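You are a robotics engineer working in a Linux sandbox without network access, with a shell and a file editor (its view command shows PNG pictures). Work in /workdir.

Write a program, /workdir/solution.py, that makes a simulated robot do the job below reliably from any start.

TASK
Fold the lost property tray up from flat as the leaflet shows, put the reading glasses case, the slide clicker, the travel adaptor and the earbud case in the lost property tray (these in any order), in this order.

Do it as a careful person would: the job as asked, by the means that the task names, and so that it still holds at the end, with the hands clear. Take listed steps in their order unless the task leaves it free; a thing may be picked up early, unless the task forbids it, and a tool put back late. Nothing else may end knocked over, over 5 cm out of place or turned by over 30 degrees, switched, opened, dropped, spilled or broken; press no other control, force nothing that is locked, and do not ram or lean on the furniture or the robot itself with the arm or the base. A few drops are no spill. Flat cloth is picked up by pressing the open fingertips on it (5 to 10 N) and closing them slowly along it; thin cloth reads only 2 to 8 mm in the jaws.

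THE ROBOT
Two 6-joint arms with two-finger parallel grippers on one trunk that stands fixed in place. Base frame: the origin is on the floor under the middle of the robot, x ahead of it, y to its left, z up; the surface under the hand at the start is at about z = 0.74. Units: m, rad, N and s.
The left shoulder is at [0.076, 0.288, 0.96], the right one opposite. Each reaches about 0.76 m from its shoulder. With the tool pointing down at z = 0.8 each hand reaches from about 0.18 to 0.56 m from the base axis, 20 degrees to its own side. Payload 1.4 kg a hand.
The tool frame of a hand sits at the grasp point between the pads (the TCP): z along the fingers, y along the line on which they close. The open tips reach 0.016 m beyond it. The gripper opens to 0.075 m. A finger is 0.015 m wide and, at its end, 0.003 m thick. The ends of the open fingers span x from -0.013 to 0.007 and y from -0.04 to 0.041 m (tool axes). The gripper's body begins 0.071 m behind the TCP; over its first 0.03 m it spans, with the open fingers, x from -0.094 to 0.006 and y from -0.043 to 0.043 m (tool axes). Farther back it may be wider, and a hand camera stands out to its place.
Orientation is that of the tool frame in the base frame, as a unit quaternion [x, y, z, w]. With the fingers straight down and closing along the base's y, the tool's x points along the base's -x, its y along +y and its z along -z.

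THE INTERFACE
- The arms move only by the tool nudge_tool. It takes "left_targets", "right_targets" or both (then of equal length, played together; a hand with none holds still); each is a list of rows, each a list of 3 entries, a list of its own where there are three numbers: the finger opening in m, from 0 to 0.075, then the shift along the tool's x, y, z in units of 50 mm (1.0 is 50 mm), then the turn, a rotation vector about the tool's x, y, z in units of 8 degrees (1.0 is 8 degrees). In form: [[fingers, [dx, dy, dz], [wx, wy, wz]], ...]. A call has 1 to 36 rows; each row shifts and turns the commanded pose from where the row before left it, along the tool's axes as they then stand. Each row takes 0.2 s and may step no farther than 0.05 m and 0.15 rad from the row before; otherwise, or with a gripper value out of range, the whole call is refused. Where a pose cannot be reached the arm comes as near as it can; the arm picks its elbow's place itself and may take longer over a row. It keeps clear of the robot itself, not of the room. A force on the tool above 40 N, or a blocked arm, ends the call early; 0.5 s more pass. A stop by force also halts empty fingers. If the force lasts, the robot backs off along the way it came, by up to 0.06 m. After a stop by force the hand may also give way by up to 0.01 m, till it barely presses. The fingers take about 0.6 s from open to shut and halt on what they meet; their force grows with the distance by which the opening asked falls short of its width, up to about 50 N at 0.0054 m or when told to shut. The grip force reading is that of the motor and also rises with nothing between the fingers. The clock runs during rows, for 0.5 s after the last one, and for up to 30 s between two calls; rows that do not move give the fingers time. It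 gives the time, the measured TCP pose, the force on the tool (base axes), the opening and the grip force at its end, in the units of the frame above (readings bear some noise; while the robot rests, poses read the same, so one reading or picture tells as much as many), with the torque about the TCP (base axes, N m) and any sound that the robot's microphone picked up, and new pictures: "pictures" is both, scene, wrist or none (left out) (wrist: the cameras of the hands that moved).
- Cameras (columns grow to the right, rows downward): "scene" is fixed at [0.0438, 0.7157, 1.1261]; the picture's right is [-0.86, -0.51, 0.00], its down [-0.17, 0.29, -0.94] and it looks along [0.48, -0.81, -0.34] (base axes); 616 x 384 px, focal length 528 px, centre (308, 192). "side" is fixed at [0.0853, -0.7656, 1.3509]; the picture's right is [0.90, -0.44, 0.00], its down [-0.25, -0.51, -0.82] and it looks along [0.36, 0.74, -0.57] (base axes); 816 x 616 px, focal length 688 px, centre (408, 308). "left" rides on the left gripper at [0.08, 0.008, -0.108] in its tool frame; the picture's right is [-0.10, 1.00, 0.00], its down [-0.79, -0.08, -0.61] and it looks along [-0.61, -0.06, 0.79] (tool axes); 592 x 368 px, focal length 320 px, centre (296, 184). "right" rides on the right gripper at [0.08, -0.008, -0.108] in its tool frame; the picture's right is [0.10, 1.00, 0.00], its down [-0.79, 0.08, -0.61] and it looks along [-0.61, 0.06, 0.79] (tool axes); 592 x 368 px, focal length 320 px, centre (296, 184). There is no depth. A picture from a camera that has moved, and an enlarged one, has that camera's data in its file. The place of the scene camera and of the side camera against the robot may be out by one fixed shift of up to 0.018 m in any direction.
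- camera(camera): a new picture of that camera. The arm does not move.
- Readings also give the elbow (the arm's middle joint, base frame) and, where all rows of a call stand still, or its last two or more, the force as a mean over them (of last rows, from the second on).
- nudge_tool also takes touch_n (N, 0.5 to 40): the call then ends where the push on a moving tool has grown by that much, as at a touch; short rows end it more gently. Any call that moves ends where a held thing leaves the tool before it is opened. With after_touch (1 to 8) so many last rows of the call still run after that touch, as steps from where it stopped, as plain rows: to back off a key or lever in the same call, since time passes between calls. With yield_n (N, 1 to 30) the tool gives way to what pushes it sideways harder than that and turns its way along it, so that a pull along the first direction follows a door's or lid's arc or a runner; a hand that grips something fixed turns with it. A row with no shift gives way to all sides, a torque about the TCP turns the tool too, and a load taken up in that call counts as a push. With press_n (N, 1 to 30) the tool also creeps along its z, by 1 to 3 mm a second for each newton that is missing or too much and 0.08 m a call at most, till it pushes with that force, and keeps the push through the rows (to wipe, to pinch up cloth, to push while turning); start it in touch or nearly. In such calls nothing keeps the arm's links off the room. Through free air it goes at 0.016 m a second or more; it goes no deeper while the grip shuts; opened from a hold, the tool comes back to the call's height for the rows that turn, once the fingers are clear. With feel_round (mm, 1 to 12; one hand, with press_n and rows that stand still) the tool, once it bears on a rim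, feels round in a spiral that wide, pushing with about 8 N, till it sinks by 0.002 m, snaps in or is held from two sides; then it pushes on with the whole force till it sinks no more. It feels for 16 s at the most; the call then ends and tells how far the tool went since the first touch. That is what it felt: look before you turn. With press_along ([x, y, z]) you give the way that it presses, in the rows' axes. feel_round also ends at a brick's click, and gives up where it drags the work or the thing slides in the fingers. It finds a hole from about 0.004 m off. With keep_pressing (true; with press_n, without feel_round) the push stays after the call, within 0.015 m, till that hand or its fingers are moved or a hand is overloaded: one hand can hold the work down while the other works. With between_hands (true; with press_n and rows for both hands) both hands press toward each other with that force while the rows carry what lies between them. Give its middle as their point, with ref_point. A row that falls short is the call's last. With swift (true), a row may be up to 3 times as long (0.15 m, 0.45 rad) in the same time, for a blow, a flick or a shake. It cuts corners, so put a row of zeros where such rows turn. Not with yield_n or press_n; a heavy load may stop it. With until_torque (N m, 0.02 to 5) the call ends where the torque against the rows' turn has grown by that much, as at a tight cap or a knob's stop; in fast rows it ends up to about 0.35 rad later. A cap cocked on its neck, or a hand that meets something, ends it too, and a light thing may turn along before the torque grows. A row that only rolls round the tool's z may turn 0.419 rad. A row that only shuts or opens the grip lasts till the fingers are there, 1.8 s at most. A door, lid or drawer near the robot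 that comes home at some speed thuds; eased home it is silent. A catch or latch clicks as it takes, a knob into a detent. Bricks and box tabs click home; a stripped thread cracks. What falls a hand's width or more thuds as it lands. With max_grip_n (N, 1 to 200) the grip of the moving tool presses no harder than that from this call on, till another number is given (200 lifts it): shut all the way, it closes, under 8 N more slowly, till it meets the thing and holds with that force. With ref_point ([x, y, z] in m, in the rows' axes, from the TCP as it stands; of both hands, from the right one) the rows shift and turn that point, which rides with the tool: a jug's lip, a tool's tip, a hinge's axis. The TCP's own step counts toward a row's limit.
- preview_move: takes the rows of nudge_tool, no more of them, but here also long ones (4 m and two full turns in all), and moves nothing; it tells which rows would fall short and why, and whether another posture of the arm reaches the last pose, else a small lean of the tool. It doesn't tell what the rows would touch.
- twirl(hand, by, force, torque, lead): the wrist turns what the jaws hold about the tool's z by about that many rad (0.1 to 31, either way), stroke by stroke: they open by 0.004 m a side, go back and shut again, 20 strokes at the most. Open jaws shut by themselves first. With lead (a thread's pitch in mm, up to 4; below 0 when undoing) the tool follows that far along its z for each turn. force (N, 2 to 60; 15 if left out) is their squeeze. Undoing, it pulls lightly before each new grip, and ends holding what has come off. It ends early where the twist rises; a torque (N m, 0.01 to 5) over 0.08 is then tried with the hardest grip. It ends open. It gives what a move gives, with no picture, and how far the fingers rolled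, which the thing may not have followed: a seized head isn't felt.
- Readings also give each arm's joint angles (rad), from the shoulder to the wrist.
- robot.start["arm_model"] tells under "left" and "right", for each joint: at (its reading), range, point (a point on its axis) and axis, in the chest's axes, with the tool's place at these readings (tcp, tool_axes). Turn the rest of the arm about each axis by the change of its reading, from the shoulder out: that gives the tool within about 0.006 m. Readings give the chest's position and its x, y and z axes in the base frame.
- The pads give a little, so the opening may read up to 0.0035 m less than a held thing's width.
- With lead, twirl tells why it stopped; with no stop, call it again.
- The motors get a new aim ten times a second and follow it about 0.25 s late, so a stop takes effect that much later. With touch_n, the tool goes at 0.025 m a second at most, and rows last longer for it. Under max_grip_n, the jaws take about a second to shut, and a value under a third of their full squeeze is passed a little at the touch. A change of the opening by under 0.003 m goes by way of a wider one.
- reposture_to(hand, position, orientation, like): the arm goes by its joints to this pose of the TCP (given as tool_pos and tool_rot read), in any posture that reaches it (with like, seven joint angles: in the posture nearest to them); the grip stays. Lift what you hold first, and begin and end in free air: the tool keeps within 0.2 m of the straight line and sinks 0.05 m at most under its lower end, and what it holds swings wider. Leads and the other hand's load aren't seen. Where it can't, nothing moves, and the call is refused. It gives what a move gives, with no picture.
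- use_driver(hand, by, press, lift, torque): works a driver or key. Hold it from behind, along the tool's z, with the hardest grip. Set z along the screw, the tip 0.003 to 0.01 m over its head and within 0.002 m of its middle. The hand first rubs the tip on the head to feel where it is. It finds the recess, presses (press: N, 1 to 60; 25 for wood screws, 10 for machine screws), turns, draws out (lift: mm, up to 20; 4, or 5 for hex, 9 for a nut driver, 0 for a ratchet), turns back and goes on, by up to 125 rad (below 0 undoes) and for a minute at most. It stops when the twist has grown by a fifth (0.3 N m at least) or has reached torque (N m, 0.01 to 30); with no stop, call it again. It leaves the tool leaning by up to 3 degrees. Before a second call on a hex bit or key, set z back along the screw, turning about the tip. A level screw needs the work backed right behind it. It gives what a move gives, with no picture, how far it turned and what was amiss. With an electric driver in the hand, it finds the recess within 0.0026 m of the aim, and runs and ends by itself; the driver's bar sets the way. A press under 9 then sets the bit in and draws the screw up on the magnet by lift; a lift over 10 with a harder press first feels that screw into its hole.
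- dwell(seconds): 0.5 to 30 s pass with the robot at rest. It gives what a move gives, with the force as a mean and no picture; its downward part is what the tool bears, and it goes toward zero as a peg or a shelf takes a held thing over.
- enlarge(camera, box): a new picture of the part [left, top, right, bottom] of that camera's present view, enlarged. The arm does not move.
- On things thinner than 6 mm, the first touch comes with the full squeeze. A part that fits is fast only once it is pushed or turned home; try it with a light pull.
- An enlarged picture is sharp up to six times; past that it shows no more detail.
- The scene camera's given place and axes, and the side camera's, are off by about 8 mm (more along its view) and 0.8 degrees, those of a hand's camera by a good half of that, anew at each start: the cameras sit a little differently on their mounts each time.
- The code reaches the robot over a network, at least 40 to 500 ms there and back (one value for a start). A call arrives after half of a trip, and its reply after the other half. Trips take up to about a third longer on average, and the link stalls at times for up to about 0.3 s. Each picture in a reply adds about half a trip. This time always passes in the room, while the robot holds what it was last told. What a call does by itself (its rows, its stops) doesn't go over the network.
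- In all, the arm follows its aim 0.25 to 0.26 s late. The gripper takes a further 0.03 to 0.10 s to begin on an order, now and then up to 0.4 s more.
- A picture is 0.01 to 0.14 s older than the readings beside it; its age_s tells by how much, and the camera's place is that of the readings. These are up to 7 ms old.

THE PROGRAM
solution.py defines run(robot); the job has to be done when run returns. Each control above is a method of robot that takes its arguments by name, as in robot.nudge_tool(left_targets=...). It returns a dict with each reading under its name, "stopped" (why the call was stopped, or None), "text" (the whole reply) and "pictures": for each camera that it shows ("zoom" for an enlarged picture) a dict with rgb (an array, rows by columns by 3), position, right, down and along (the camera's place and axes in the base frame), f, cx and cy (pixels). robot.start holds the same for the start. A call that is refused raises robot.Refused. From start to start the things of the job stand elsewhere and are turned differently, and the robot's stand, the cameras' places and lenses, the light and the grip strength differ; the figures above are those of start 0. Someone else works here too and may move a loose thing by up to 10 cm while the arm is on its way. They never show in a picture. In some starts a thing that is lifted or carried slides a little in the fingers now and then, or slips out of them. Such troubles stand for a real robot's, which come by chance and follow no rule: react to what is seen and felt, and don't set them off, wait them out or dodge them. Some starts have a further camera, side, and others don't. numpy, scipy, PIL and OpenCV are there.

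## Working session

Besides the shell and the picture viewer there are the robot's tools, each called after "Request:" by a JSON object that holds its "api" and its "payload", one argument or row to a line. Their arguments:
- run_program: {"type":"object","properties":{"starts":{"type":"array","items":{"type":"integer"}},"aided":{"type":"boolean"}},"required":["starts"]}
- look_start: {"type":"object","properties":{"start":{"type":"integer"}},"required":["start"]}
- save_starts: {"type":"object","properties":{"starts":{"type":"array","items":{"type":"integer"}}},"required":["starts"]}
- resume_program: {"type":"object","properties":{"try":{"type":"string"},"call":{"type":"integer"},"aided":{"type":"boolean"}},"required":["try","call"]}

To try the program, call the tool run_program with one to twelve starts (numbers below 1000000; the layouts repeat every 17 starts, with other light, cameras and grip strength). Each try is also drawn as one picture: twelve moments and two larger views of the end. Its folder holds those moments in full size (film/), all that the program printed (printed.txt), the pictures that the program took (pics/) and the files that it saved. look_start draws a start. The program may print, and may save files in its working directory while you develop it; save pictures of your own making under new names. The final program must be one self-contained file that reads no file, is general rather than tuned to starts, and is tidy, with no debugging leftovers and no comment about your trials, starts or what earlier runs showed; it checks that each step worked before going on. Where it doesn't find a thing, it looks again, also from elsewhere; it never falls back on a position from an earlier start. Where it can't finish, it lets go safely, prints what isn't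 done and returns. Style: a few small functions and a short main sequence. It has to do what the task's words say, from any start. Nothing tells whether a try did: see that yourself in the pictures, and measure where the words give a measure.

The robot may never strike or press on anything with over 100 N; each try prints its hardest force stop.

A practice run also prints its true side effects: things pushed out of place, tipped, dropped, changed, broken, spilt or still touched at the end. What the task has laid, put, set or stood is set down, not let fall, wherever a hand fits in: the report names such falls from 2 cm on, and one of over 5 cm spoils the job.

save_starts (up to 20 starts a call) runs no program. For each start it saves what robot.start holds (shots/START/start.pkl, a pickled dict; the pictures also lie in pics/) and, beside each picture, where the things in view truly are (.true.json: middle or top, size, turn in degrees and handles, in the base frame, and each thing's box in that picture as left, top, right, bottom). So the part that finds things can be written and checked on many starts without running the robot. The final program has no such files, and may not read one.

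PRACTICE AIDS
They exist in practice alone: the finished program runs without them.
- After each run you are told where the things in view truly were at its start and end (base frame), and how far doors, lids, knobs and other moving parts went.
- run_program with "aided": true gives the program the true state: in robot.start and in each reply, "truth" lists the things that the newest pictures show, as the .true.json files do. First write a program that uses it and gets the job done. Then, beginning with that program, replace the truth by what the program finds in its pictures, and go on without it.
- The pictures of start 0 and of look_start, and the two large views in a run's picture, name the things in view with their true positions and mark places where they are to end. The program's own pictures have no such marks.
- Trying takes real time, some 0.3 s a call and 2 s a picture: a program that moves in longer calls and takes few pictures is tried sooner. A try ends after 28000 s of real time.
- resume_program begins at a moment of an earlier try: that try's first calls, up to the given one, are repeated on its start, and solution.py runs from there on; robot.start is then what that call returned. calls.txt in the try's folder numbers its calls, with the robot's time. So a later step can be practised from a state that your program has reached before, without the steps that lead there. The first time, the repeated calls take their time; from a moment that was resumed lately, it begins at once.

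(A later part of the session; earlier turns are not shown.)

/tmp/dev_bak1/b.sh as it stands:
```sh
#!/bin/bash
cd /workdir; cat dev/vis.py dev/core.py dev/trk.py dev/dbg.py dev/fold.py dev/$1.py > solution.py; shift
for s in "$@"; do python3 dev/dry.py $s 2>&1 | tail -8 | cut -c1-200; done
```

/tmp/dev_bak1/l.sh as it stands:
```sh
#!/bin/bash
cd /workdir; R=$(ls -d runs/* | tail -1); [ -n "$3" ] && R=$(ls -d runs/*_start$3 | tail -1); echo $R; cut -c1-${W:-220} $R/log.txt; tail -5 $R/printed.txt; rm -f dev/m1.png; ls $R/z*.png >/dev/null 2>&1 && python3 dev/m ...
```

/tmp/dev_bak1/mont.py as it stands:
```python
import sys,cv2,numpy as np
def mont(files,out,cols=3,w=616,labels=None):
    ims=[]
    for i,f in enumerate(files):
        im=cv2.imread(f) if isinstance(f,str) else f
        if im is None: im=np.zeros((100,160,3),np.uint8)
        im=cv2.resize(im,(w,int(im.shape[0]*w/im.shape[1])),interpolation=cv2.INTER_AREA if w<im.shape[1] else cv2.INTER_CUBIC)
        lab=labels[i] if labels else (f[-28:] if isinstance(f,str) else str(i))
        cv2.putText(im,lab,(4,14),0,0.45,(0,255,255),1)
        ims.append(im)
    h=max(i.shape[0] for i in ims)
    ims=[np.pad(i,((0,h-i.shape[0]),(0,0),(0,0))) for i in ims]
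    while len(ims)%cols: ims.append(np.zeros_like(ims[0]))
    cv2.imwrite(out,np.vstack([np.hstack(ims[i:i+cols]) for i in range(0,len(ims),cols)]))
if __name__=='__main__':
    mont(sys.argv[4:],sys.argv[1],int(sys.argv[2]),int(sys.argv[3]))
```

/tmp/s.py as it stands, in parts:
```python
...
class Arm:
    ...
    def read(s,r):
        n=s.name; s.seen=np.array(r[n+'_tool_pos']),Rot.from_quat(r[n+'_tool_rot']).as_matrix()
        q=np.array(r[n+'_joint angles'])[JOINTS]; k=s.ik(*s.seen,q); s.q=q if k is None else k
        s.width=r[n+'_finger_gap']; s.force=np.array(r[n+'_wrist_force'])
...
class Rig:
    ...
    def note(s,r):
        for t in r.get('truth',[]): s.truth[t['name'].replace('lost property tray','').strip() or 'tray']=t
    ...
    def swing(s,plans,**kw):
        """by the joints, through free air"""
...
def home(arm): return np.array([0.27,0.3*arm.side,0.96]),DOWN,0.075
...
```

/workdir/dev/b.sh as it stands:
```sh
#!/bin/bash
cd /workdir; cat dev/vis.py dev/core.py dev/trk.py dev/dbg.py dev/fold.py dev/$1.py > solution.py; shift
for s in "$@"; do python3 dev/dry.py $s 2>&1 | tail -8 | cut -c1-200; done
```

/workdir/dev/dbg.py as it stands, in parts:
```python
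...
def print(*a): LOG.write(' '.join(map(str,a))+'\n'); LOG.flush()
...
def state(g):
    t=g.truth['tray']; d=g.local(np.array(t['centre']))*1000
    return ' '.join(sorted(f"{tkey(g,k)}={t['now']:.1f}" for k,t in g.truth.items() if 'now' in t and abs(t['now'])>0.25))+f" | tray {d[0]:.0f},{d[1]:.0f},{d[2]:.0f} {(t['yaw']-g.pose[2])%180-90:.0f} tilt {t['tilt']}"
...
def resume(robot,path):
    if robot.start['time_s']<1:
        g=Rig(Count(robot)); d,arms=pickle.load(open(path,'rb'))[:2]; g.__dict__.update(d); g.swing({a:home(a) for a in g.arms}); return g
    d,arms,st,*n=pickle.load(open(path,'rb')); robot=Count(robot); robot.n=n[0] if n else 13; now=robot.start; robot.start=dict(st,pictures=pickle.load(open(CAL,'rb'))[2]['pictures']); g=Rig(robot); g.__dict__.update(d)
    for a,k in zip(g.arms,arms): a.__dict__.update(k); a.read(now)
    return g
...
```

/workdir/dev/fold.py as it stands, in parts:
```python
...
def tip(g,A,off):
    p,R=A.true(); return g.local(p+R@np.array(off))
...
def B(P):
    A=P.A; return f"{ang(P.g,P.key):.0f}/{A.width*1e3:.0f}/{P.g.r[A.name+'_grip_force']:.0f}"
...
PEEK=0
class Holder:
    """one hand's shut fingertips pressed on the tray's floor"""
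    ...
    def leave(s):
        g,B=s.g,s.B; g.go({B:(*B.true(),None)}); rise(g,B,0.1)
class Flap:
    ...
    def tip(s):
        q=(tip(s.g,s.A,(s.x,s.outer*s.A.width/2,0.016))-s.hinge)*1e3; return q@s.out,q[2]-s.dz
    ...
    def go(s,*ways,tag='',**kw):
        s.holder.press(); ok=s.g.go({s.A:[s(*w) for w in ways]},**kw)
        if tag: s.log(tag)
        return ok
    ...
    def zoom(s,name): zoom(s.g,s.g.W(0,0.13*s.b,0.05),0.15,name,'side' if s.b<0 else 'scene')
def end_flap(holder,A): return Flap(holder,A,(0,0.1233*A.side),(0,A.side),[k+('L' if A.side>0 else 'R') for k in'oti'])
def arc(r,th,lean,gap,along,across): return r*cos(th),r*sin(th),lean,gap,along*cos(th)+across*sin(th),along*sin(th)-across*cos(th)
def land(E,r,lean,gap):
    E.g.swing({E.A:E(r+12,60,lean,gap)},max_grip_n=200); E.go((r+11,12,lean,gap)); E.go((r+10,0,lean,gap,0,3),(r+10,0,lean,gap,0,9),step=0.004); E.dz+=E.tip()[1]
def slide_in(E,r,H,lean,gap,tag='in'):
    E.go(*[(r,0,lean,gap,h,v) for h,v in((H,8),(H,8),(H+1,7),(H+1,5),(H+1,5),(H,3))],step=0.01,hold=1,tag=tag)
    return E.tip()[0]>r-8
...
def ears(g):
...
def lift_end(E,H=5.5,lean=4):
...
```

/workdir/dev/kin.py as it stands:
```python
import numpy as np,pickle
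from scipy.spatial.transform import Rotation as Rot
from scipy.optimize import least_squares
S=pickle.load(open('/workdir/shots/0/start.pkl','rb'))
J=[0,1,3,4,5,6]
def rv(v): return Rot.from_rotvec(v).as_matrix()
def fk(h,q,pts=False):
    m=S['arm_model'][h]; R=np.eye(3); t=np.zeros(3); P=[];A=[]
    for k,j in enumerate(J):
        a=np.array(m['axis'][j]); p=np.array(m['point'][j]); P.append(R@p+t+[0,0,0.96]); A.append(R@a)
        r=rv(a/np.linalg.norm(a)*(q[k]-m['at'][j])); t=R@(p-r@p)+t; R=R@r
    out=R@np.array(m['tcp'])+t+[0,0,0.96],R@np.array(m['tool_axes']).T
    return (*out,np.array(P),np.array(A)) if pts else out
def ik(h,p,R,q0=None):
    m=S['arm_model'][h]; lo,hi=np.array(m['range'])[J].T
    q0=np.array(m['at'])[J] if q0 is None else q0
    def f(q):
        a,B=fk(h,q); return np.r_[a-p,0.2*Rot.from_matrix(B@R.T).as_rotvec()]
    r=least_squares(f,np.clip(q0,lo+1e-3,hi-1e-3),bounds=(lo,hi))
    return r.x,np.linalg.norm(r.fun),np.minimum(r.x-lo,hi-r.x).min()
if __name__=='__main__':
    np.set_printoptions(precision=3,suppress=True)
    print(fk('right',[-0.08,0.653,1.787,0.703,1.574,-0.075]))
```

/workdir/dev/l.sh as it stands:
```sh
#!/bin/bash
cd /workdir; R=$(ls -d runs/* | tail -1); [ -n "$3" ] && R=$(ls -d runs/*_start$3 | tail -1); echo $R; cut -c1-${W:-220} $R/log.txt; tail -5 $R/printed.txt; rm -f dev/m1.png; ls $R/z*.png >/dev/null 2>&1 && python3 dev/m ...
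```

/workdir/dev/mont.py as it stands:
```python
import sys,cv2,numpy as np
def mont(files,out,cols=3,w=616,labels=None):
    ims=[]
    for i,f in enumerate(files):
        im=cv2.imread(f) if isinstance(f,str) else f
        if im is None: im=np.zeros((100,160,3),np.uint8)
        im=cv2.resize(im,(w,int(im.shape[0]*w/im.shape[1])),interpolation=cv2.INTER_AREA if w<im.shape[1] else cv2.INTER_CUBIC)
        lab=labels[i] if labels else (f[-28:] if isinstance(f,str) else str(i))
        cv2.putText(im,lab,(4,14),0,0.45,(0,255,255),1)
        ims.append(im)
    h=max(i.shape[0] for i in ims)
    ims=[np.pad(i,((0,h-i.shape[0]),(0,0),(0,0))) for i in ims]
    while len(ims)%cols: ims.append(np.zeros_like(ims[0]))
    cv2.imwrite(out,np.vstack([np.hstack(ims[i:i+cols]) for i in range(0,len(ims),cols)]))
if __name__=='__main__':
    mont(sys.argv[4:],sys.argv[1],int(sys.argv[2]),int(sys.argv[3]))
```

View /workdir/dev/m1.png

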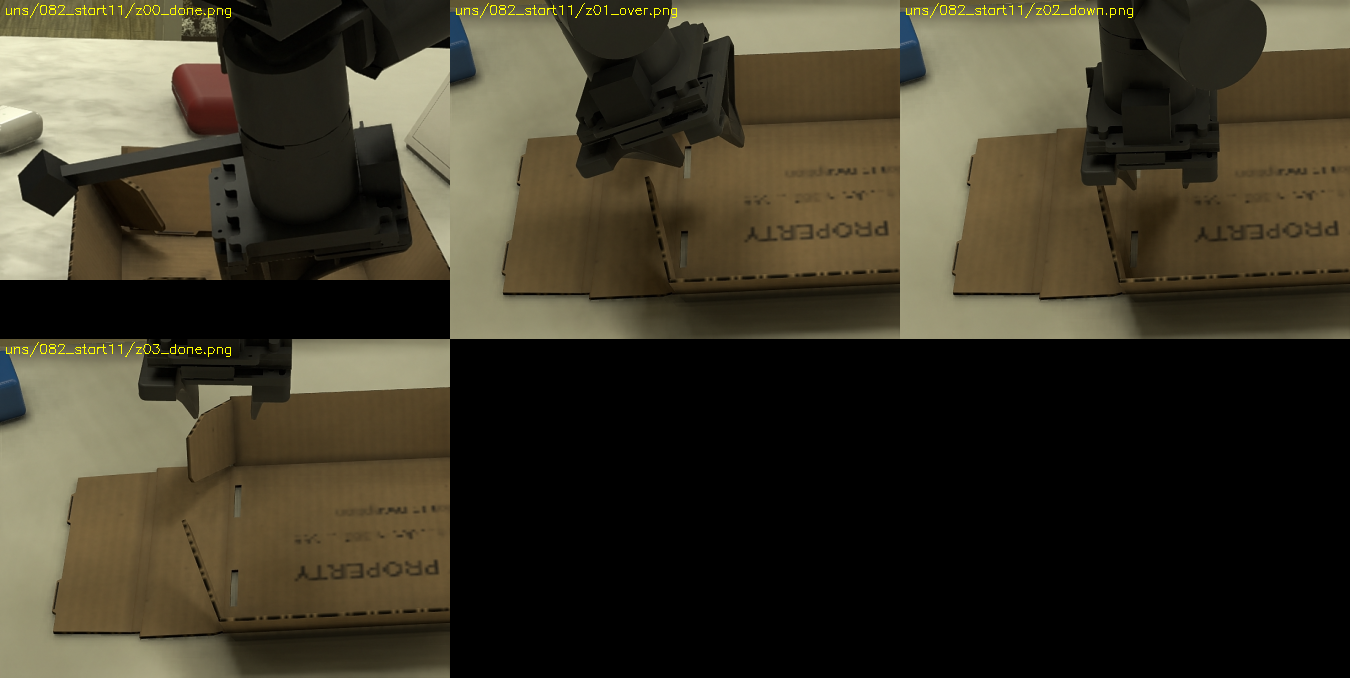

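```bash
cd /workdir; cat dev/flap.py | head -120; cat dev/ends.py; cat dev/dry.py
```

```text
class Holder:
    """one hand's shut fingertips pressed on the tray's floor"""
    def __init__(s,g,B,x,y,n=19,R=None):
        s.g,s.B=g,B; H=lambda z,n=0:g.at(x,y,z,tool(0,12,-27*B.side) if R is None else R,0.002,push=(0,0,-n)); s.load=H(0,n)[3]
        g.swing({B:H(0.1)},max_grip_n=200); g.go({B:H(0.018)}); g.go({B:H(0.004,3)},step=0.005); s.press()
    def press(s):
        if not s.B.load.any() or s.B.load[2]>s.load[2]+1: s.g.go({s.B:(*s.B.true(),None,s.load)})
    def leave(s):
        g,B=s.g,s.B; g.go({B:(*B.true(),None)}); rise(g,B,0.1)
class Flap:
    """poses of the outer fingertip at one flap, in mm outward from its crease and up from the table"""
    def __init__(s,holder,A,hinge,out,ks,pitch=0):
        s.holder,s.g,s.A,s.ks,s.pitch=holder,holder.g,A,ks,pitch; s.hinge,s.out=np.array([*hinge,0]),np.array([*out,0.]); s.axis=np.cross(s.out,UP)
        s.yaw=-90*A.side if out[0] else 0; s.outer=np.sign(tool(s.yaw)[:,1]@s.out); s.bias=np.zeros(6); s.dz=1.5; s.b=A.side; s.x=0.005*bool(out[0])
    def __call__(s,u,z,lean,gap,inw=0,down=0,M=0):
        R=tool(s.yaw,*-lean*s.out[:2])@rv([0,-np.radians(s.pitch),0])
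        p,R,gap,load=s.g.at(*(s.hinge+u/1e3*s.out+(z+s.dz)/1e3*UP),R,gap/1e3,(s.x,s.outer*gap/2e3,0.016),-inw*s.out-down*UP,M*s.axis)
        return p,R,gap,load+s.bias
    def tip(s):
        q=(tip(s.g,s.A,(s.x,s.outer*s.A.width/2,0.016))-s.hinge)*1e3; return q@s.out,q[2]-s.dz
    def log(s,k=''):
        g,A=s.g,s.A; g.note(g.robot.camera(camera='scene')) if PEEK else 0; u,z=s.tip(); f=Rz(-g.pose[2])@s.bias[:3]; lean=-np.degrees(np.arcsin((A.true()[1]@rv([0,np.radians(s.pitch),0]))[:,2]@Rz(g.pose[2])@s.out))
        d=g.local(np.array(g.truth['tray']['centre']))*1e3; e=s.ks[0][-1]
        print(f' {k} ({u:.0f},{z:.0f},{lean:.0f}) g{A.width*1e3:.0f} b({-f@s.out:.0f},{-f[2]:.0f})',*[round(ang(g,k)) for k in s.ks],'|',*[round(ang(g,k)) for k in('F','N','eF'+e,'eN'+e) if e in'LR' and ang(g,'F')>1],f'y{d@s.out:.0f}',f"{(g.truth['tray']['yaw']-g.pose[2])%180-90:.0f}")
    def go(s,*ways,tag='',**kw):
        s.holder.press(); ok=s.g.go({s.A:[s(*w) for w in ways]},**kw)
        if tag: s.log(tag)
        return ok
    def run(s,*ways,tol=0.004,tries=3,cap=4,log=1):
        """through the ways, pushing more or less till the hand is at each"""
        A=s.A
        for w in ways:
            for _ in range(tries):
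                was=A.true()[0]; s.go(w,step=0.015); now=A.true()[0]; miss=s(*w)[0]-now; far=np.linalg.norm(miss)
                if far<tol: break
                t,_,P,X=A.fk(A.q); J=np.cross(X,t-P).T; gain=max(0.8,0.008/far) if np.linalg.norm(now-was)<0.0015 else 0.8
                s.bias[:3]=np.clip(s.bias[:3]+gain*np.linalg.solve(J/KP@J.T,miss),-cap,cap)
            if log or w is ways[-1]: s.log(tuple(int(k) for k in w[:2]))
    def zoom(s,name): zoom(s.g,s.g.W(0,0.13*s.b,0.05),0.15,name,'side' if s.b<0 else 'scene')
def end_flap(holder,A): return Flap(holder,A,(0,0.1233*A.side),(0,A.side),[k+('L' if A.side>0 else 'R') for k in'oti'])
def arc(r,th,lean,gap,along,across): return r*cos(th),r*sin(th),lean,gap,along*cos(th)+across*sin(th),along*sin(th)-across*cos(th)
def land(E,r,lean,gap):
    E.g.swing({E.A:E(r+12,60,lean,gap)},max_grip_n=200); E.go((r+11,12,lean,gap)); E.go((r+10,0,lean,gap,0,3),(r+10,0,lean,gap,0,9),step=0.004); E.dz+=E.tip()[1]
def slide_in(E,r,H,lean,gap,tag='in'):
    E.go(*[(r,0,lean,gap,h,v) for h,v in((H,8),(H,8),(H+1,7),(H+1,5),(H+1,5),(H,3))],step=0.01,hold=1,tag=tag)
    return E.tip()[0]>r-8
def prise(E,r,H,gap,height):
    """rubs the edge up a little and lets it sink slowly: it then stays a millimetre clear of the table"""
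    if not slide_in(E,r,H,4,gap): return False
    for k in range(6):
        E.go((r,height+1.5*k,4,gap,H,-0.5*k),step=0.004,tag='up')
        if E.tip()[1]>height-1: break
    u,z=E.tip(); E.go(*[(u,z,4,gap,h,0) for h in np.linspace(H,-1,6)[1:]],(r+8,z,4,gap,-1),tag='back')
    return u>r-8
def fold_wall(holder,A,a,lean,top=161):
    g=holder.g; E=Flap(holder,A,(0.0765*a,0.03*A.side),(a,0),['F' if a>0 else 'N'],30 if a>0 else 25); F=lambda th:2.5+0.05*th
    land(E,52.8,4,65)
    if prise(E,52.8,6.5,65,4) and E.go((62,2,lean,50),(62,0,lean,50,0,9),tag='again') and slide_in(E,52.8,6.5,lean,50):
        for th in(10,20,30):
            E.go(arc(52,th,lean,50,6.5-th/15,F(th)-1.5),step=0.012,tag=th)
            if E.tip()[0]<25: break
        else:
            E.go(*[arc(48,th,lean,50,6.5-th/15,F(th)) for th in(45,60)],step=0.012,tag='60')
            E.run(*[arc(47,th,lean,40,2,F(th)) for th,lean in((85,2),(110,-3),(135,-8))],tries=2,tol=0.005,cap=3)
            E.run(arc(47,top-3,-8,40,1,F(top)),tol=0.002,cap=6); E.bias[:]=0
            E.go(arc(47,130,-8,40,0,4),arc(47,95,0,40,0,0),(12,45,0,40),step=0.02)
    g.go({A:(*A.true(),None)}); rise(g,A,0.06); E.log('off')

def lift_end(E):
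    land(E,109.7,15,50)
    if not slide_in(E,109.7,3,15,50): return False
    E.go(arc(108,10,18,50,2,1),arc(106,22,22,50,1.5,1),step=0.012,tag='22')
    E.run(arc(96,40,28,46,1,1.5),arc(80,55,25,36,1,1.5),arc(62,68,18,24,0,1.5),arc(57,80,6,14,0,2.5),cap=2,tol=0.003,tries=2)
    return True
def crease_top(E):
    g,A=E.g,E.A
    def way(o,t,across=0,along=0,M=0,gap=0): return (53*cos(o)+3*cos(o+t),1.5+53*sin(o)+3*sin(o+t),90-o-t,gap,across*sin(o)+along*cos(o),along*sin(o)-across*cos(o),M)
    E.bias[:]=0; E.go(way(84,0,2),hold=4,max_grip_n=25,tag='clamp')
    if not 0.001<A.width<0.008: return False
    E.run(way(92,10,1,0,0.08),way(92,33,0,0,0.15),way(70,55,-2,0,0.2),way(45,80,-3,0,0.2),way(28,97,-4,0,0.25),cap=3,tries=2)
    E.bias[:]=0; E.run(way(55,55),tries=1); u,z,lean=way(55,55)[:3]
    E.go((u+10,z,lean,24),hold=1,max_grip_n=200); E.go((u+10+65*sin(lean),z+65*cos(lean),lean,24),tag='free')
    return True
def roll_end(E):
    g,A,b=E.g,E.A,E.b; E.pitch=10
    E.go((125,115,15,46),(110,30,45,46))
    W=lambda u,z,lean,gap,H,V,M:(u,z,lean,gap,H,V,M+(V*u-H*z)/1e3)
    E.run(W(50,38,45,46,0.5,0,0.05),W(21,42,45,45,1.5,2,0.12),W(9,42,35,44,1.5,2,0.15),W(4,38,22,42,2,4,0.2),tries=2)
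    if b<0: E.zoom('over')
    E.run(W(3,31,11,39,2,5,0.2),W(2,22,3,36,2,5,0.2),W(2,13,0,32,2,4,0.2))
    if b<0: E.zoom('down')
    E.run(W(2,8,0,20,2,3,0.2),tries=2); E.go(W(2,7,0,0,2,3,0.2),hold=4,tag='pinch')
    E.go(W(2,5,0,0,2,12,0.2),hold=2,tag='press'); E.bias[:]=0
    E.go((12,12,0,34),hold=2,tag='open'); E.go((12,120,0,34),hold=1,tag='off'); E.zoom('done')

def lever(g,A,B,a,rest,H=5.5,top=46,lean=4):
    """holds one long wall down and lifts the blank by the other's edge"""
    holder=Holder(g,B,-0.096*a,0.02*B.side,17,tool(-90*B.side,3*a)@rv([0,np.radians(-20 if a>0 else -30),0]))
    E=Flap(holder,A,(-0.0765*a,0.03*A.side),(a,0),['N','F'] if a>0 else['F','N'],28 if a>0 else 18); r=153+52.8*cos(rest); F=lambda th:0.5+0.03*th
    if rest<8: land(E,r,lean,65); ok=slide_in(E,r,H,lean,65)
    else: g.swing({A:E(r+14,60,lean,65)}); E.go((r+14,8,lean,65),(r+12,4,lean,65,0,2),step=0.015); E.go((r,4,lean,65,H-1,3),hold=2,tag='in'); ok=True
    if ok:
        for ths in((5,10),(16,22),(30,38,top)):
            E.go(*[arc(r-1,th,lean,65,H-th/25,F(th)) for th in ths],step=0.012,tag=ths[-1])
            if np.hypot(*E.tip())<r-16: ok=False; break
        else: E.go(*[arc(r-1,th,lean,65,3,0) for th in(36,26)],arc(r+22,18,lean,65,0,0),tag='back')
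    g.go({A:(*A.true(),None)}); rise(g,A,0.05); holder.leave(); print(state(g)); return ok
class End:
    """poses at one end of the tray, in mm outward from the outer wall's crease and up from the table"""
    def __init__(s,g,A): s.g,s.A,s.b=g,A,A.side; s.ks=[k+('L' if A.side>0 else 'R') for k in'oti']; s.bias={A:np.zeros(6)}; s.pitch=0; s.stops=g.stops; s.dz=2
    def __call__(s,u,z,lean,gap,inw=0,down=0,M=0,x=0):
        b=s.b; return s.g.at(x,b*(0.1233+u/1e3),(z+s.dz)/1e3,tool(0,0,-b*lean)@rv([0,-np.radians(s.pitch),0]),gap/1e3,(0,b*gap/2e3,0.016),(0,-b*inw,-down),(b*M,0,0))
    def tip(s):
        q=tip(s.g,s.A,(0,s.b*s.A.width/2,0.016))*1e3; return s.b*q[1]-123.3,q[2]-s.dz
    def log(s,k=''):
        g,A,b=s.g,s.A,s.b; g.note(g.robot.camera(camera='scene')) if PEEK else 0; u,z=s.tip(); f=Rz(-g.pose[2])@s.bias[A][:3]; lean=np.degrees(np.arcsin(b*A.true()[1][2,1]*-1))
        d=g.local(np.array(g.truth['tray']['centre']))*1e3
        print(f' {k} ({u:.0f},{z:.0f},{lean:.0f}) g{A.width*1e3:.0f} b({-b*f[1]:.0f},{-f[2]:.0f})',*[round(ang(g,k)) for k in s.ks],'|',*[round(ang(g,k)) for k in('F','N','eF'+s.ks[0][1],'eN'+s.ks[0][1])],f'y{b*d[1]:.0f}')
    def run(s,*ways,tol=0.004,tries=3,cap=4,log=1):
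        for w in ways:
            follow(s.g,{s.A:s(*w)},s.bias,tol,tries,cap)
            if log or w is ways[-1]: s.log(tuple(int(k) for k in w[:2]))
    def go(s,*ways,tag='',**kw):
        ok=s.g.go({s.A:[(*w[:3],w[3]+s.bias[s.A]) for w in(s(*w) for w in ways)]},**kw)
        if tag: s.log(tag)
        return ok
    def zoom(s,name): zoom(s.g,s.g.W(0,0.13*s.b,0.05),0.15,name,'side' if s.b<0 else 'scene')
def hold(g,B,x,y,n,lean=33):
    H=lambda z,n=0:g.at(x,y,z,tool(0,12,-lean*B.side),0.004,push=(0,0,-n))
    g.swing({B:H(0.1)}); g.go({B:H(0.018)}); g.go({B:H(0.005,3)},step=0.005)
    return g.go({B:(*B.true(),None,H(0,n)[3])})
def lift_end(E,H=4,lean=12):
    g,A=E.g,E.A
    g.swing({A:E(122,70,lean,50)},hold=1,max_grip_n=200); E.go((121,12,lean,50)); E.go((120,0,lean,50,0,3),step=0.004); E.go((120,0,lean,50,0,9)); E.dz+=E.tip()[1]; print('dz',round(E.dz,1))
    E.go(*[(109.7,0,lean,50,h,v) for h,v in((H+2,7),(H+2,7),(H+1,4),(H+1,4),(H,2),(H,1))],step=0.01,hold=1,tag='in')
    arc=lambda r,th,lean,gap,along,across:(r*cos(th),r*sin(th),lean,gap,along*cos(th)+across*sin(th),along*sin(th)-across*cos(th))
    E.go(arc(109,8,lean+3,50,H,1),step=0.008,tag='8'); E.go(arc(108,20,lean+12,50,H-1,1),step=0.012,tag='20')
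    E.run(arc(98,35,32,46,1,1),arc(80,52,30,36,1,1.5),arc(62,68,18,24,0.5,2.5),arc(57,80,6,14,0,3),cap=2,tol=0.003)
def crease_top(E):
    g,A=E.g,E.A
    def way(o,t,across=0,along=0,M=0,gap=0): return (53*cos(o)+3*cos(o+t),1.5+53*sin(o)+3*sin(o+t),90-o-t,gap,across*sin(o)+along*cos(o),along*sin(o)-across*cos(o),M)
    E.go(way(84,0,3),hold=4,max_grip_n=25,tag='clamp')
    if not 0.001<A.width<0.008: return False
    E.run(way(92,10,3,0,0.08),way(92,33,2,1,0.15),way(70,55,-1,2,0.2),way(45,80,-4,2,0.25),way(25,100,-6,2,0.3),cap=3,tries=2)
    E.bias[A][:]=0; E.run(way(50,62),tries=1); u,z,lean=way(50,62)[:3]
    E.go((u+10,z,lean,24),hold=1,max_grip_n=200); E.go((u+10+65*sin(lean),z+65*cos(lean),lean,24),tag='free')
    return True
def roll_end(E):
    g,A,b=E.g,E.A,E.b; E.pitch=10
    E.go((125,115,15,46),(120,28,45,46))
    W=lambda u,z,lean,gap,H,V,M:(u,z,lean,gap,H,V,M+(V*u-H*z)/1e3)
    E.run((84,30,45,46),W(50,38,45,46,1.5,1,0.09),W(21,42,45,45,3.5,0.5,0.19),W(10,42,35,44,4.5,1.5,0.27),W(5,38,22,42,5,5,0.33))
    if b<0: E.zoom('over')
    E.run(W(3,31,11,39,4,8,0.35),W(2,20,3,36,3,9,0.35),W(2,13,0,30,2,7,0.35))
    if b<0: E.zoom('down')
    E.run(W(2,12,0,18,2,5,0.35),tries=1); E.go(W(2,12,0,0,2,5,0.35),hold=4,max_grip_n=25,tag='pinch')
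    E.go(W(2,10,0,0,2,14,0.35),hold=2,tag='press'); E.bias[A][:]=0
    E.go((12,14,0,34),hold=2,max_grip_n=200,tag='open'); E.go((12,120,0,34),hold=1,tag='off'); E.zoom('done')
"""kinematic dry run of solution.py: python3 dev/dry.py START"""
import sys,json,glob,pickle,os; sys.path.insert(0,'/workdir/dev')
from kin import *
class Fake:
    class Refused(Exception): pass
    def __init__(s,n):
        s.start=pickle.load(open(f'/workdir/shots/{n}/start.pkl','rb')); T={}
        for f in glob.glob(f'/workdir/shots/{n}/pics/*.true.json'):
            for t in json.load(open(f))['things']: T[t['name']]=t
        s.start['truth']=list(T.values()); s.r=dict(s.start); s.n=0; s.dmin=(9,0)
        s.P={h:(np.array(s.r[h+'_tool_pos']),Rot.from_quat(s.r[h+'_tool_rot']).as_matrix()) for h in('left','right')}
        s.q={h:np.array(s.r[h+'_joint angles'])[J] for h in s.P}
    def nudge_tool(s,**kw):
        s.n+=1; bad=[]; n=max(len(kw.get(h+'_targets',[])) for h in s.P); dmin=9
        for i in range(n):
            for h in s.P:
                if h+'_targets' not in kw: continue
                g,d,w=kw[h+'_targets'][i]; p,R=s.P[h]
                p=p+R@np.array(d)*0.05; R=R@rv(np.array(w)*np.radians(8)); s.P[h]=p,R
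                if np.any(d) or np.any(w):
                    s.q[h],e,m=ik(h,p,R,s.q[h])
                    if e>1e-3 or m<0.03: bad.append((h,i,round(e,3),round(m,2),s.q[h].round(2).tolist()))
                s.r[h+'_tool_pos']=list(p); s.r[h+'_tool_rot']=list(Rot.from_matrix(R).as_quat()); s.r[h+'_finger_gap']=max(g,0.002)
                s.r[h+'_joint angles']=list(np.insert(s.q[h],2,0))
            A=[]
            for h in s.P:
                p,R,P,_=fk(h,s.q[h],True)
                loc=np.array([[0,0,0],[-0.02,0,-0.07],[-0.07,0,-0.07],[-0.044,0,-0.11],[-0.044,0,-0.16],[0.08,0,-0.108]])
                A.append((np.vstack([p+loc@R.T,P[3],P[4]]),np.array([0.01,0.045,0.045,0.035,0.04,0.02,0.05,0.05])))
            D=np.linalg.norm(A[0][0][:,None]-A[1][0][None],axis=2)-A[0][1][:,None]-A[1][1][None]; dmin=min(dmin,D.min())
        if bad: print('call',s.n,'REACH',bad[0],len(bad))
        s.dmin=min(s.dmin,(round(float(dmin),3),s.n))
        s.r['text']=''; s.r['stopped']=None; return dict(s.r,pictures={k:dict(v) for k,v in s.start['pictures'].items()})
    def __getattr__(s,k):
        def f(**kw):
            s.n+=1; r=dict(s.r); r['pictures']=dict(s.start['pictures'],zoom=s.start['pictures']['scene']); r['text']=''; return r
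        return f
src=open('/workdir/solution.py').read(); os.makedirs('/tmp/dry',exist_ok=True); os.chdir('/tmp/dry')
G={}; exec(src,G); G['calibrate']=lambda g,p:None; _t=G['Arm'].true; G['Arm'].true=lambda s:s.goal if hasattr(s,'goal') else _t(s); G['keepshots']=lambda *a:0; G['refine']=lambda pics,pose,ang,joints=(),*a,**k:(0.01,pose,{**ang,**{j:ang.get(j,0)+20 for j in joints}}); F=Fake(int(sys.argv[1])); G['run'](F); print('dry done; closest',F.dmin,'calls',F.n,*[l for l in open('log.txt') if 'NEAR' in l or 'reach' in l][:6])
```

```bash
cd /workdir; python3 - <<'E'
s=open('dev/fold.py').read()
i=s.index('def lift_end(')
s=s[:i]+'''def lift_end(E,H=6,lean=4):
    land(E,109.7,lean,60)
    if not slide_in(E,109.7,H-0.5,lean,60): return False
    if not(E.go(arc(108,10,lean,60,H,1),arc(107,20,lean,60,H,1),step=0.01,tag=20) and np.hypot(*E.tip())>80): return False
    E.go(arc(104,29,lean,60,H,1),arc(98,35,lean,60,H,1),step=0.01,tag=35)
    E.go((58,62,lean,60,3,1),step=0.01,tag=47)
    E.run((25,64,lean,60,1.5),(-4,64,lean,60,1.8),tries=2,cap=1.5)
    E.bias[:]=0; E.go((30,66,lean,60),(62,75,lean,60),(70,118,lean,60),tag='back')
    return True
def roll_end(E,gap=48):
    g,A,b=E.g,E.A,E.b; E.pitch=10
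    W=lambda u,z,H=0,V=0,gap=gap:(u,z,0,gap,H,V,V*gap/1e3)
    E.go(W(125,115),W(125,74),W(95,78),tag='round')
    E.go(W(61,87,0.7),W(35,84,1.3,0.7),step=0.015,tag=35)
    E.run(W(18,75,1.3,1.5),W(9,61,0.5,2),tries=2,tol=0.003,cap=2)
    if b<0: E.zoom('over')
    E.run(W(7,45,0,2.5),W(5,25,0,3),tries=2,cap=3)
    E.go(W(4,3,0,5),hold=2,step=0.01,tag='floor')
    if b<0: E.zoom('down')
    for a,c in((gap,34),(34,22),(22,14)): E.go(*[(3,3,0,k,0,3,0.25) for k in np.arange(a-4,c-1,-4)],hold=1,tag=c)
    for _ in range(3):
        if E.go((2,3,0,0,0,3,0.2),hold=4,tag='pinch'): break
    E.bias[:]=0; E.go((2,6,0,0),(12,8,0,30),hold=2,tag='open'); E.go((12,120,0,30),hold=1,tag='off'); E.zoom('done')
'''
open('dev/fold.py','w').write(s)
E
cat >> dev/dbg.py <<'E'
def truepose(g):
    g.note(g.robot.camera(camera='scene')); t=g.truth['tray']; return np.array([*t['centre'][:2],t['yaw']])
E
cat > dev/e44.py <<'E'
def run(robot):
    g=resume(robot,'/workdir/runs/082_start11/ears.pkl'); L,R=g.arms
    global PEEK; PEEK=1; off=g.pose-truepose(g)
    try:
        for A,B,H in((L,R,6),(R,L,7)):
            g.pose=truepose(g)+off; Hd=Holder(g,B,0,0.045*B.side,16); E=end_flap(Hd,A)
            for _ in range(3):
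                if lift_end(E,H): roll_end(E); break
                E.bias[:]=0; u,z=E.tip(); E.go((u,z+20,4,60),(u,z+50,4,60))
            Hd.leave(); g.swing({a:home(a) for a in g.arms}); print(state(g))
    except (Unreachable,Failed) as e: print(e)
E
dev/b.sh e44 11
```

```text
dry done; closest (0.113, 53) calls 108
```

Request:
{"api": "resume_program", "payload": {
  "try": "082_start11",
  "call": 245,
  "aided": true
}}

```text
start 11: the program ran to its end; ended at 613 s after 116 calls; force stops 0; side effects: none; picture: runs/083_start11/film.png
truly, at the start (base frame, m): lost property tray middle [0.368, 0.009, 0.741], turned -74.0 degrees; reading glasses case middle [0.391, 0.394, 0.756], turned -175.0 degrees; lost property tray inside top [0.372, 0.01, 0.743], turned -74.0 degrees; slide clicker middle [0.329, -0.398, 0.75], turned -16.0 degrees; travel adaptor middle [0.238, -0.315, 0.759], turned 21.0 degrees; earbud case middle [0.224, 0.302, 0.752], turned 58.0 degrees; lost property tray right front ear middle [0.314, -0.168, 0.741], turned to 0.0 degrees (shut 90.0, open 0.0); lost property tray front wall middle [0.269, -0.02, 0.741], turned to 0.0 degrees (shut 90.0, open 0.0); lost property tray right outer wall middle [0.411, -0.135, 0.741], turned to 0.0 degrees (shut 90.0, open 0.0); lost property tray left outer wall middle [0.326, 0.153, 0.741], turned to 0.0 degrees (shut 90.0, open 0.0); lost property tray left wall top middle [0.317, 0.182, 0.741], turned to 0.0 degrees (shut 90.0, open 0.0); lost property tray right wall top middle [0.419, -0.163, 0.741], turned to 0.0 degrees (shut 90.0, open 0.0); lost property tray left inner wall middle [0.309, 0.21, 0.741], turned to 0.0 degrees (shut 90.0, open 0.0);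 lost property tray left front ear middle [0.227, 0.128, 0.741], turned to 0.0 degrees (shut 90.0, open 0.0); lost property tray right inner wall middle [0.427, -0.191, 0.741], turned to 0.0 degrees (shut 90.0, open 0.0); lost property tray left back ear middle [0.422, 0.186, 0.741], turned to 0.0 degrees (shut 90.0, open 0.0)
truly, at the end (base frame, m): lost property tray middle [0.389, 0.005, 0.741], turned -90.0 degrees; reading glasses case middle [0.391, 0.394, 0.756], turned -175.0 degrees; lost property tray inside top [0.393, 0.005, 0.743], turned -90.0 degrees; slide clicker middle [0.329, -0.398, 0.75], turned -16.0 degrees; travel adaptor middle [0.238, -0.315, 0.759], turned 21.0 degrees; earbud case middle [0.224, 0.302, 0.752], turned 58.0 degrees; lost property tray left inner wall middle [0.388, 0.205, 0.764], turned to -0.6 degrees (shut 90.0, open 0.0); lost property tray left front ear middle [0.337, 0.132, 0.776], turned to 77.5 degrees (shut 90.0, open 0.0); lost property tray right inner wall middle [0.39, -0.191, 0.775], turned to 1.0 degrees (shut 90.0, open 0.0); lost property tray left wall top middle [0.388, 0.184, 0.744], turned to 43.9 degrees (shut 90.0, open 0.0); lost property tray right front ear middle [0.337, -0.127, 0.775], turned to 70.5 degrees (shut 90.0, open 0.0); lost property tray right wall top middle [0.39, -0.173, 0.752], turned to 44.1 degrees (shut 90.0, open 0.0); lost property tray left outer wall middle [0.388, 0.155, 0.742], turned to 0.0 degrees (shut 90.0, open 0.0); lost property tray left back ear middle [0.438, 0.133, 0.774], turned to 77.5 degrees (shut 90.0, open 0.0); lost property tray right outer wall middle [0.39, -0.145, 0.745], turned to 7.9 degrees (shut 90.0, open 0.0); lost property tray right back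 ear middle [0.442, -0.129, 0.773], turned to 65.1 degrees (shut 90.0, open 0.0)
truly, parts that move: lost property tray right front ear turns from 90 (shut) to 0 (open) degrees: 0 at the start, -1.4 to 151.5 on the way, 70.5 at the end; lost property tray front wall turns from 90 (shut) to 0 (open) degrees: 0 at the start, 0 to 136.4 on the way, 72.8 at the end; lost property tray right outer wall turns from 90 (shut) to 0 (open) degrees: 0 at the start, 0 to 26.5 on the way, 7.9 at the end; lost property tray left outer wall turns from 90 (shut) to 0 (open) degrees: 0 at the start, 0 to 13.6 on the way, 0 at the end; lost property tray left wall top turns from 90 (shut) to 0 (open) degrees: 0 at the start, 0 to 85 on the way, 43.9 at the end; lost property tray right wall top turns from 90 (shut) to 0 (open) degrees: 0 at the start, 0 to 85.2 on the way, 44.1 at the end; lost property tray left inner wall turns from 90 (shut) to 0 (open) degrees: 0 at the start, -0.7 to 14.9 on the way, -0.6 at the end; lost property tray left front ear turns from 90 (shut) to 0 (open) degrees: 0 at the start, -1.7 to 151.1 on the way, 77.5 at the end
```

```bash
cd /workdir; W=130 dev/l.sh 2 600
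```

```text
runs/083_start11
 in (107,-0,4) g60 b(0,-0) 0 0 0 | 77 73 77 77 y-10 -1
 20 (101,32,4) g60 b(0,-0) 9 9 8 | 77 73 77 77 y-10 -1
 35 (86,51,3) g60 b(0,-0) 9 28 15 | 77 73 77 77 y-10 -1
 47 (59,61,3) g60 b(0,-0) 8 58 14 | 77 73 77 77 y-10 -1
 (25, 64) (28,65,3) g60 b(0,-0) 14 85 12 | 77 73 77 77 y-10 -1
 (-4, 64) (-12,65,5) g60 b(-1,0) 0 44 -1 | 77 73 77 77 y-10 -1
 back (68,115,4) g60 b(0,-0) 0 44 -1 | 77 73 77 77 y-10 -1
 round (93,79,0) g48 b(0,-0) 0 44 -1 | 77 73 77 77 y-10 -1
 35 (27,83,2) g48 b(0,-0) 0 44 -1 | 77 73 77 77 y-10 -1
 (18, 75) (15,73,0) g48 b(-1,-1) 0 44 -1 | 77 73 77 77 y-10 -1
 (9, 61) (12,60,-1) g48 b(-1,-1) 0 44 -1 | 77 73 77 77 y-10 -1
 (7, 45) (9,44,-1) g48 b(-0,-2) 0 44 -1 | 77 73 77 77 y-10 -1
 (5, 25) (7,24,-1) g48 b(-0,-2) 0 44 -1 | 77 73 77 77 y-10 -1
 floor (9,5,-1) g48 b(-0,-2) 0 44 -1 | 77 73 77 77 y-10 -1
 34 (3,4,-1) g36 b(-0,-2) 0 44 -1 | 77 73 81 78 y-10 -1
 22 (-4,4,0) g22 b(-0,-2) 0 44 -1 | 77 73 86 78 y-10 -1
 14 (-2,4,0) g14 b(-0,-2) 0 44 -1 | 77 73 85 78 y-10 -1
 pinch (-5,4,0) g2 b(-0,-2) 0 44 -1 | 77 73 86 78 y-10 -1
 open (10,6,0) g30 b(0,-0) 0 44 -1 | 77 73 78 78 y-10 -1
 off (11,116,0) g30 b(0,-0) 0 44 -1 | 77 73 78 78 y-10 -1
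F=76.6 N=72.7 eFL=77.6 eFR=78.0 eNL=77.6 eNR=78.7 iL=-0.7 oR=0.3 tL=44.0 | tray -4,-10,1 -1 tilt 0
 in (116,-1,3) g61 b(0,-0) 0 0 0 | 77 73 78 79 y10 -1
 20 (107,35,2) g61 b(0,-0) 7 14 13 | 77 73 78 79 y10 -1
 35 (66,53,6) g60 b(0,-0) 6 67 11 | 77 73 78 79 y10 -1
 47 (51,60,6) g60 b(0,-0) 14 71 11 | 77 73 78 79 y9 -1
 (25, 64) (26,65,3) g60 b(1,1) 26 85 11 | 77 73 78 79 y9 -1
 (-4, 64) (-12,64,5) g60 b(-2,1) 8 44 11 | 77 73 78 79 y9 -1
 back (68,116,4) g60 b(0,-0) 8 44 1 | 77 73 78 79 y9 -1
 round (93,79,0) g48 b(0,-0) 8 44 1 | 77 73 78 79 y9 -1
 35 (25,84,2) g48 b(0,-0) 8 44 1 | 77 73 78 79 y9 -1
 (18, 75) (15,75,0) g48 b(-1,-1) 8 44 1 | 77 73 78 79 y9 -1
 (9, 61) (12,61,-1) g48 b(-0,-1) 8 44 1 | 77 73 78 79 y9 -1
 (7, 45) (9,43,-1) g48 b(0,-1) 8 44 1 | 77 73 78 79 y9 -1
 (5, 25) (6,24,-1) g48 b(0,-1) 8 44 1 | 77 73 77 79 y9 -1
 floor (6,3,-1) g48 b(0,-1) 8 44 1 | 77 74 67 78 y9 -1
 34 (1,2,-0) g36 b(0,-1) 8 44 1 | 77 74 67 78 y9 -1
 22 (-3,2,0) g22 b(0,-1) 8 44 1 | 77 74 67 78 y9 -1
 14 (-3,2,-0) g14 b(0,-1) 8 44 1 | 77 74 67 78 y10 -1
 pinch (-6,2,1) g0 b(0,-1) 8 44 1 | 77 74 67 78 y10 -1
 open (11,5,0) g30 b(0,-0) 8 44 1 | 77 73 65 70 y10 -1
 off (10,117,0) g30 b(0,-0) 8 44 1 | 77 73 65 70 y10 -1
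F=76.6 N=72.8 eFL=77.5 eFR=65.1 eNL=77.5 eNR=70.5 iL=-0.6 iR=1.0 oR=7.9 tL=43.9 tR=44.1 | tray -4,-10,1 -1 tilt 0
```

```bash
cd /workdir; python3 - <<'E'
s=open('dev/fold.py').read()
a=s.index("    E.go((58,62,lean,60,3,1),step=0.01,tag=47)"); b=s.index("def roll_end(")
s=s[:a]+'''    E.go((60,58,lean,60,3,1),step=0.01,tag=47)
    E.go((78,46,15,60),(72,17,42,60),step=0.02,tag='under')
    E.go(arc(57,30,42,60,0,2),arc(56,50,34,60,0,2),step=0.012,tag=50)
    E.run(arc(56,72,22,60,0,1.5),(-1,55,6,60,1.8),tries=2,cap=1.5,tol=0.003)
    E.bias[:]=0; E.go((30,62,lean,60),(62,75,lean,60),(70,118,lean,60),tag='back')
    return True
'''+s[b:]
open('dev/fold.py','w').write(s)
E
sed -i 's/((L,R,6),(R,L,7))/((L,R,6.5),(R,L,6))/' dev/e44.py; dev/b.sh e44 11
```

```text
dry done; closest (0.113, 57) calls 116
```

Request:
{"api": "resume_program", "payload": {
  "try": "082_start11",
  "call": 245,
  "aided": true
}}

```text
start 11: the program ran to its end; ended at 630 s after 129 calls; force stops 1, the hardest at 41 N; side effects: none; picture: runs/084_start11/film.png
truly, at the start (base frame, m): lost property tray middle [0.368, 0.009, 0.741], turned -74.0 degrees; reading glasses case middle [0.391, 0.394, 0.756], turned -175.0 degrees; lost property tray inside top [0.372, 0.01, 0.743], turned -74.0 degrees; slide clicker middle [0.329, -0.398, 0.75], turned -16.0 degrees; travel adaptor middle [0.238, -0.315, 0.759], turned 21.0 degrees; earbud case middle [0.224, 0.302, 0.752], turned 58.0 degrees; lost property tray right front ear middle [0.314, -0.168, 0.741], turned to 0.0 degrees (shut 90.0, open 0.0); lost property tray front wall middle [0.269, -0.02, 0.741], turned to 0.0 degrees (shut 90.0, open 0.0); lost property tray right outer wall middle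 [0.411, -0.135, 0.741], turned to 0.0 degrees (shut 90.0, open 0.0); lost property tray left outer wall middle [0.326, 0.153, 0.741], turned to 0.0 degrees (shut 90.0, open 0.0); lost property tray left wall top middle [0.317, 0.182, 0.741], turned to 0.0 degrees (shut 90.0, open 0.0); lost property tray right wall top middle [0.419, -0.163, 0.741], turned to 0.0 degrees (shut 90.0, open 0.0); lost property tray left inner wall middle [0.309, 0.21, 0.741], turned to 0.0 degrees (shut 90.0, open 0.0); lost property tray left front ear middle [0.227, 0.128, 0.741], turned to 0.0 degrees (shut 90.0, open 0.0); lost property tray right inner wall middle [0.427, -0.191, 0.741], turned to 0.0 degrees (shut 90.0, open 0.0); lost property tray left back ear middle [0.422, 0.186, 0.741], turned to 0.0 degrees (shut 90.0, open 0.0)
truly, at the end (base frame, m): lost property tray middle [0.388, 0.004, 0.741], turned -87.0 degrees; reading glasses case middle [0.391, 0.394, 0.756], turned -175.0 degrees; lost property tray inside top [0.392, 0.004, 0.743], turned -87.0 degrees; slide clicker middle [0.329, -0.398, 0.75], turned -16.0 degrees; travel adaptor middle [0.238, -0.315, 0.759], turned 21.0 degrees; earbud case middle [0.224, 0.302, 0.752], turned 58.0 degrees; lost property tray left inner wall middle [0.382, 0.142, 0.806], turned to 31.0 degrees (shut 90.0, open 0.0); lost property tray left wall top middle [0.381, 0.161, 0.785], turned to 55.1 degrees (shut 90.0, open 0.0); lost property tray left front ear middle [0.331, 0.129, 0.775], turned to 77.7 degrees (shut 90.0, open 0.0); lost property tray left outer wall middle [0.382, 0.145, 0.761], turned to 48.4 degrees (shut 90.0, open 0.0); lost property tray right front ear middle [0.34, -0.134, 0.774], turned to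 63.6 degrees (shut 90.0, open 0.0); lost property tray right inner wall middle [0.398, -0.205, 0.742], turned to 0.2 degrees (shut 90.0, open 0.0); lost property tray left back ear middle [0.432, 0.133, 0.774], turned to 77.6 degrees (shut 90.0, open 0.0); lost property tray right wall top middle [0.396, -0.176, 0.742], turned to 0.0 degrees (shut 90.0, open 0.0); lost property tray right outer wall middle [0.395, -0.146, 0.742], turned to 0.4 degrees (shut 90.0, open 0.0); lost property tray right back ear middle [0.446, -0.128, 0.773], turned to 65.4 degrees (shut 90.0, open 0.0)
truly, parts that move: lost property tray right front ear turns from 90 (shut) to 0 (open) degrees: 0 at the start, 0 to 79.6 on the way, 63.6 at the end; lost property tray front wall turns from 90 (shut) to 0 (open) degrees: 0 at the start, 0 to 86.4 on the way, 73.6 at the end; lost property tray right outer wall turns from 90 (shut) to 0 (open) degrees: 0 at the start, 0 to 0.7 on the way, 0.4 at the end; lost property tray left outer wall turns from 90 (shut) to 0 (open) degrees: 0 at the start, 0 to 94.3 on the way, 48.4 at the end; lost property tray left wall top turns from 90 (shut) to 0 (open) degrees: 0 at the start, 0 to 98.4 on the way, 55.1 at the end; lost property tray right wall top turns from 90 (shut) to 0 (open) degrees: 0 at the start, -0.1 to 0.3 on the way, 0 at the end; lost property tray left inner wall turns from 90 (shut) to 0 (open) degrees: 0 at the start, 0 to 57.2 on the way, 31 at the end; lost property tray left front ear turns from 90 (shut) to 0 (open) degrees: 0 at the start, 0 to 114.8 on the way, 77.7 at the end
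```

```bash
cd /workdir; W=130 dev/l.sh 2 600
```

```text
runs/084_start11
 in (106,-0,5) g60 b(0,-0) 0 0 0 | 77 73 77 77 y-10 -1
 20 (101,32,4) g60 b(0,-0) 8 9 9 | 77 73 77 77 y-10 -1
 35 (82,52,3) g60 b(0,-0) 7 37 15 | 77 73 77 77 y-10 -1
 47 (59,59,4) g60 b(0,-0) 6 61 14 | 77 73 77 77 y-10 -1
 under (77,18,41) g60 b(0,-0) 2 35 3 | 77 73 77 77 y-10 -1
 50 (50,38,31) g60 b(0,-0) 24 51 4 | 77 73 77 77 y-10 -1
 (17, 53) (28,56,19) g60 b(2,2) 45 57 6 | 77 73 77 77 y-10 -1
 (-1, 55) (-8,61,7) g60 b(0,2) 87 35 1 | 74 71 90 92 y-10 -1
 back (69,115,4) g60 b(0,-0) 44 30 1 | 74 71 78 78 y-10 -1
 round (96,80,-0) g48 b(0,-0) 45 33 2 | 74 71 78 78 y-10 -1
 35 (31,86,1) g48 b(0,-0) 81 40 3 | 74 70 87 87 y-10 -1
 (18, 75) (16,76,0) g48 b(-0,1) 92 46 6 | 74 71 101 104 y-10 -1
 (9, 61) (9,68,0) g48 b(1,2) 94 57 11 | 77 75 108 111 y-10 -1
 (7, 45) (9,65,0) g48 b(3,3) 94 60 16 | 78 77 110 113 y-10 -1
 (5, 25) (9,62,0) g47 b(3,3) 94 59 26 | 80 80 111 114 y-11 -1
 floor (9,57,0) g47 b(3,3) 93 60 30 | 81 81 112 115 y-11 -1
 34 (-3,56,2) g35 b(3,3) 93 64 29 | 83 83 112 115 y-11 -1
 22 (-10,56,3) g25 b(3,3) 92 63 33 | 83 84 111 114 y-11 -1
 14 (-9,54,4) g21 b(3,3) 92 65 33 | 84 84 111 114 y-11 -1
STOP the force on the tool  roll_end:677 [[-9, 6, 31], [0, 0, 17]] row 5 (left 
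 pinch (-11,61,4) g6 b(3,3) 84 64 16 | 80 79 89 93 y-15 -0
 pinch (-47,6,9) g0 b(3,3) 90 98 56 | 86 86 90 90 y-15 -0
 open (-36,10,9) g30 b(0,-0) 89 98 57 | 86 86 90 90 y-11 -0
 off (8,105,0) g30 b(0,-0) 54 55 31 | 77 74 79 78 y-7 2
F=77.3 N=73.6 eFL=78.7 eFR=77.6 eNL=77.6 eNR=78.3 iL=31.1 oL=53.7 oR=0.6 tL=55.1 | tray -10,-7,1 2 tilt 0
 in (117,-1,1) g61 b(0,-0) 0 0 0 | 80 77 78 78 y10 -1
 20 (84,34,5) g60 b(0,-0) 0 0 0 | 80 77 78 80 y10 -1
 35 (55,49,7) g60 b(0,-0) 0 0 0 | 80 77 78 79 y10 -1
 47 (47,57,5) g60 b(0,-0) 0 0 0 | 80 77 78 79 y10 -1
 under (78,21,39) g60 b(0,-0) 0 0 0 | 80 77 78 79 y10 -1
 50 (33,45,33) g60 b(0,-0) 0 0 0 | 80 77 78 79 y10 -1
 (17, 53) (18,54,20) g60 b(-1,-1) 0 0 0 | 80 77 78 79 y10 -1
 (-1, 55) (-2,55,4) g60 b(-1,-1) 0 0 0 | 80 78 78 79 y10 -1
 back (70,116,1) g60 b(0,-0) 0 0 0 | 80 78 78 79 y10 -1
 round (98,80,-2) g48 b(0,-0) 0 0 0 | 80 78 78 79 y10 -1
 35 (32,82,-2) g48 b(0,-0) 0 0 0 | 80 78 78 79 y10 -1
 (18, 75) (17,75,-2) g48 b(-1,-1) 0 0 0 | 80 78 78 79 y10 -1
 (9, 61) (12,61,-3) g48 b(0,-2) 0 0 0 | 80 78 78 79 y10 -1
 (7, 45) (9,44,-2) g48 b(1,-2) 0 0 0 | 80 78 78 79 y11 -1
 (5, 25) (8,25,-2) g48 b(1,-2) 0 0 0 | 80 78 78 79 y11 -1
 floor (9,2,-3) g48 b(1,-2) 0 0 0 | 80 78 72 71 y11 -1
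 34 (3,1,-2) g36 b(1,-2) 0 0 0 | 80 78 72 71 y11 -1
 22 (1,0,-2) g22 b(1,-2) 0 0 0 | 80 78 72 71 y11 -1
 14 (3,0,-2) g14 b(1,-2) 0 0 0 | 80 78 72 71 y11 -1
 pinch (2,-0,-2) g0 b(1,-2) 0 0 0 | 80 78 72 71 y11 -1
 open (18,3,-3) g30 b(0,-0) 0 0 0 | 80 78 65 64 y11 -1
 off (13,116,-3) g30 b(0,-0) 0 0 0 | 80 78 65 64 y11 -1
F=77.4 N=73.6 eFL=77.6 eFR=65.4 eNL=77.7 eNR=63.6 iL=31.0 oL=48.4 oR=0.4 tL=55.1 | tray 2,-14,1 -1 tilt 0
```

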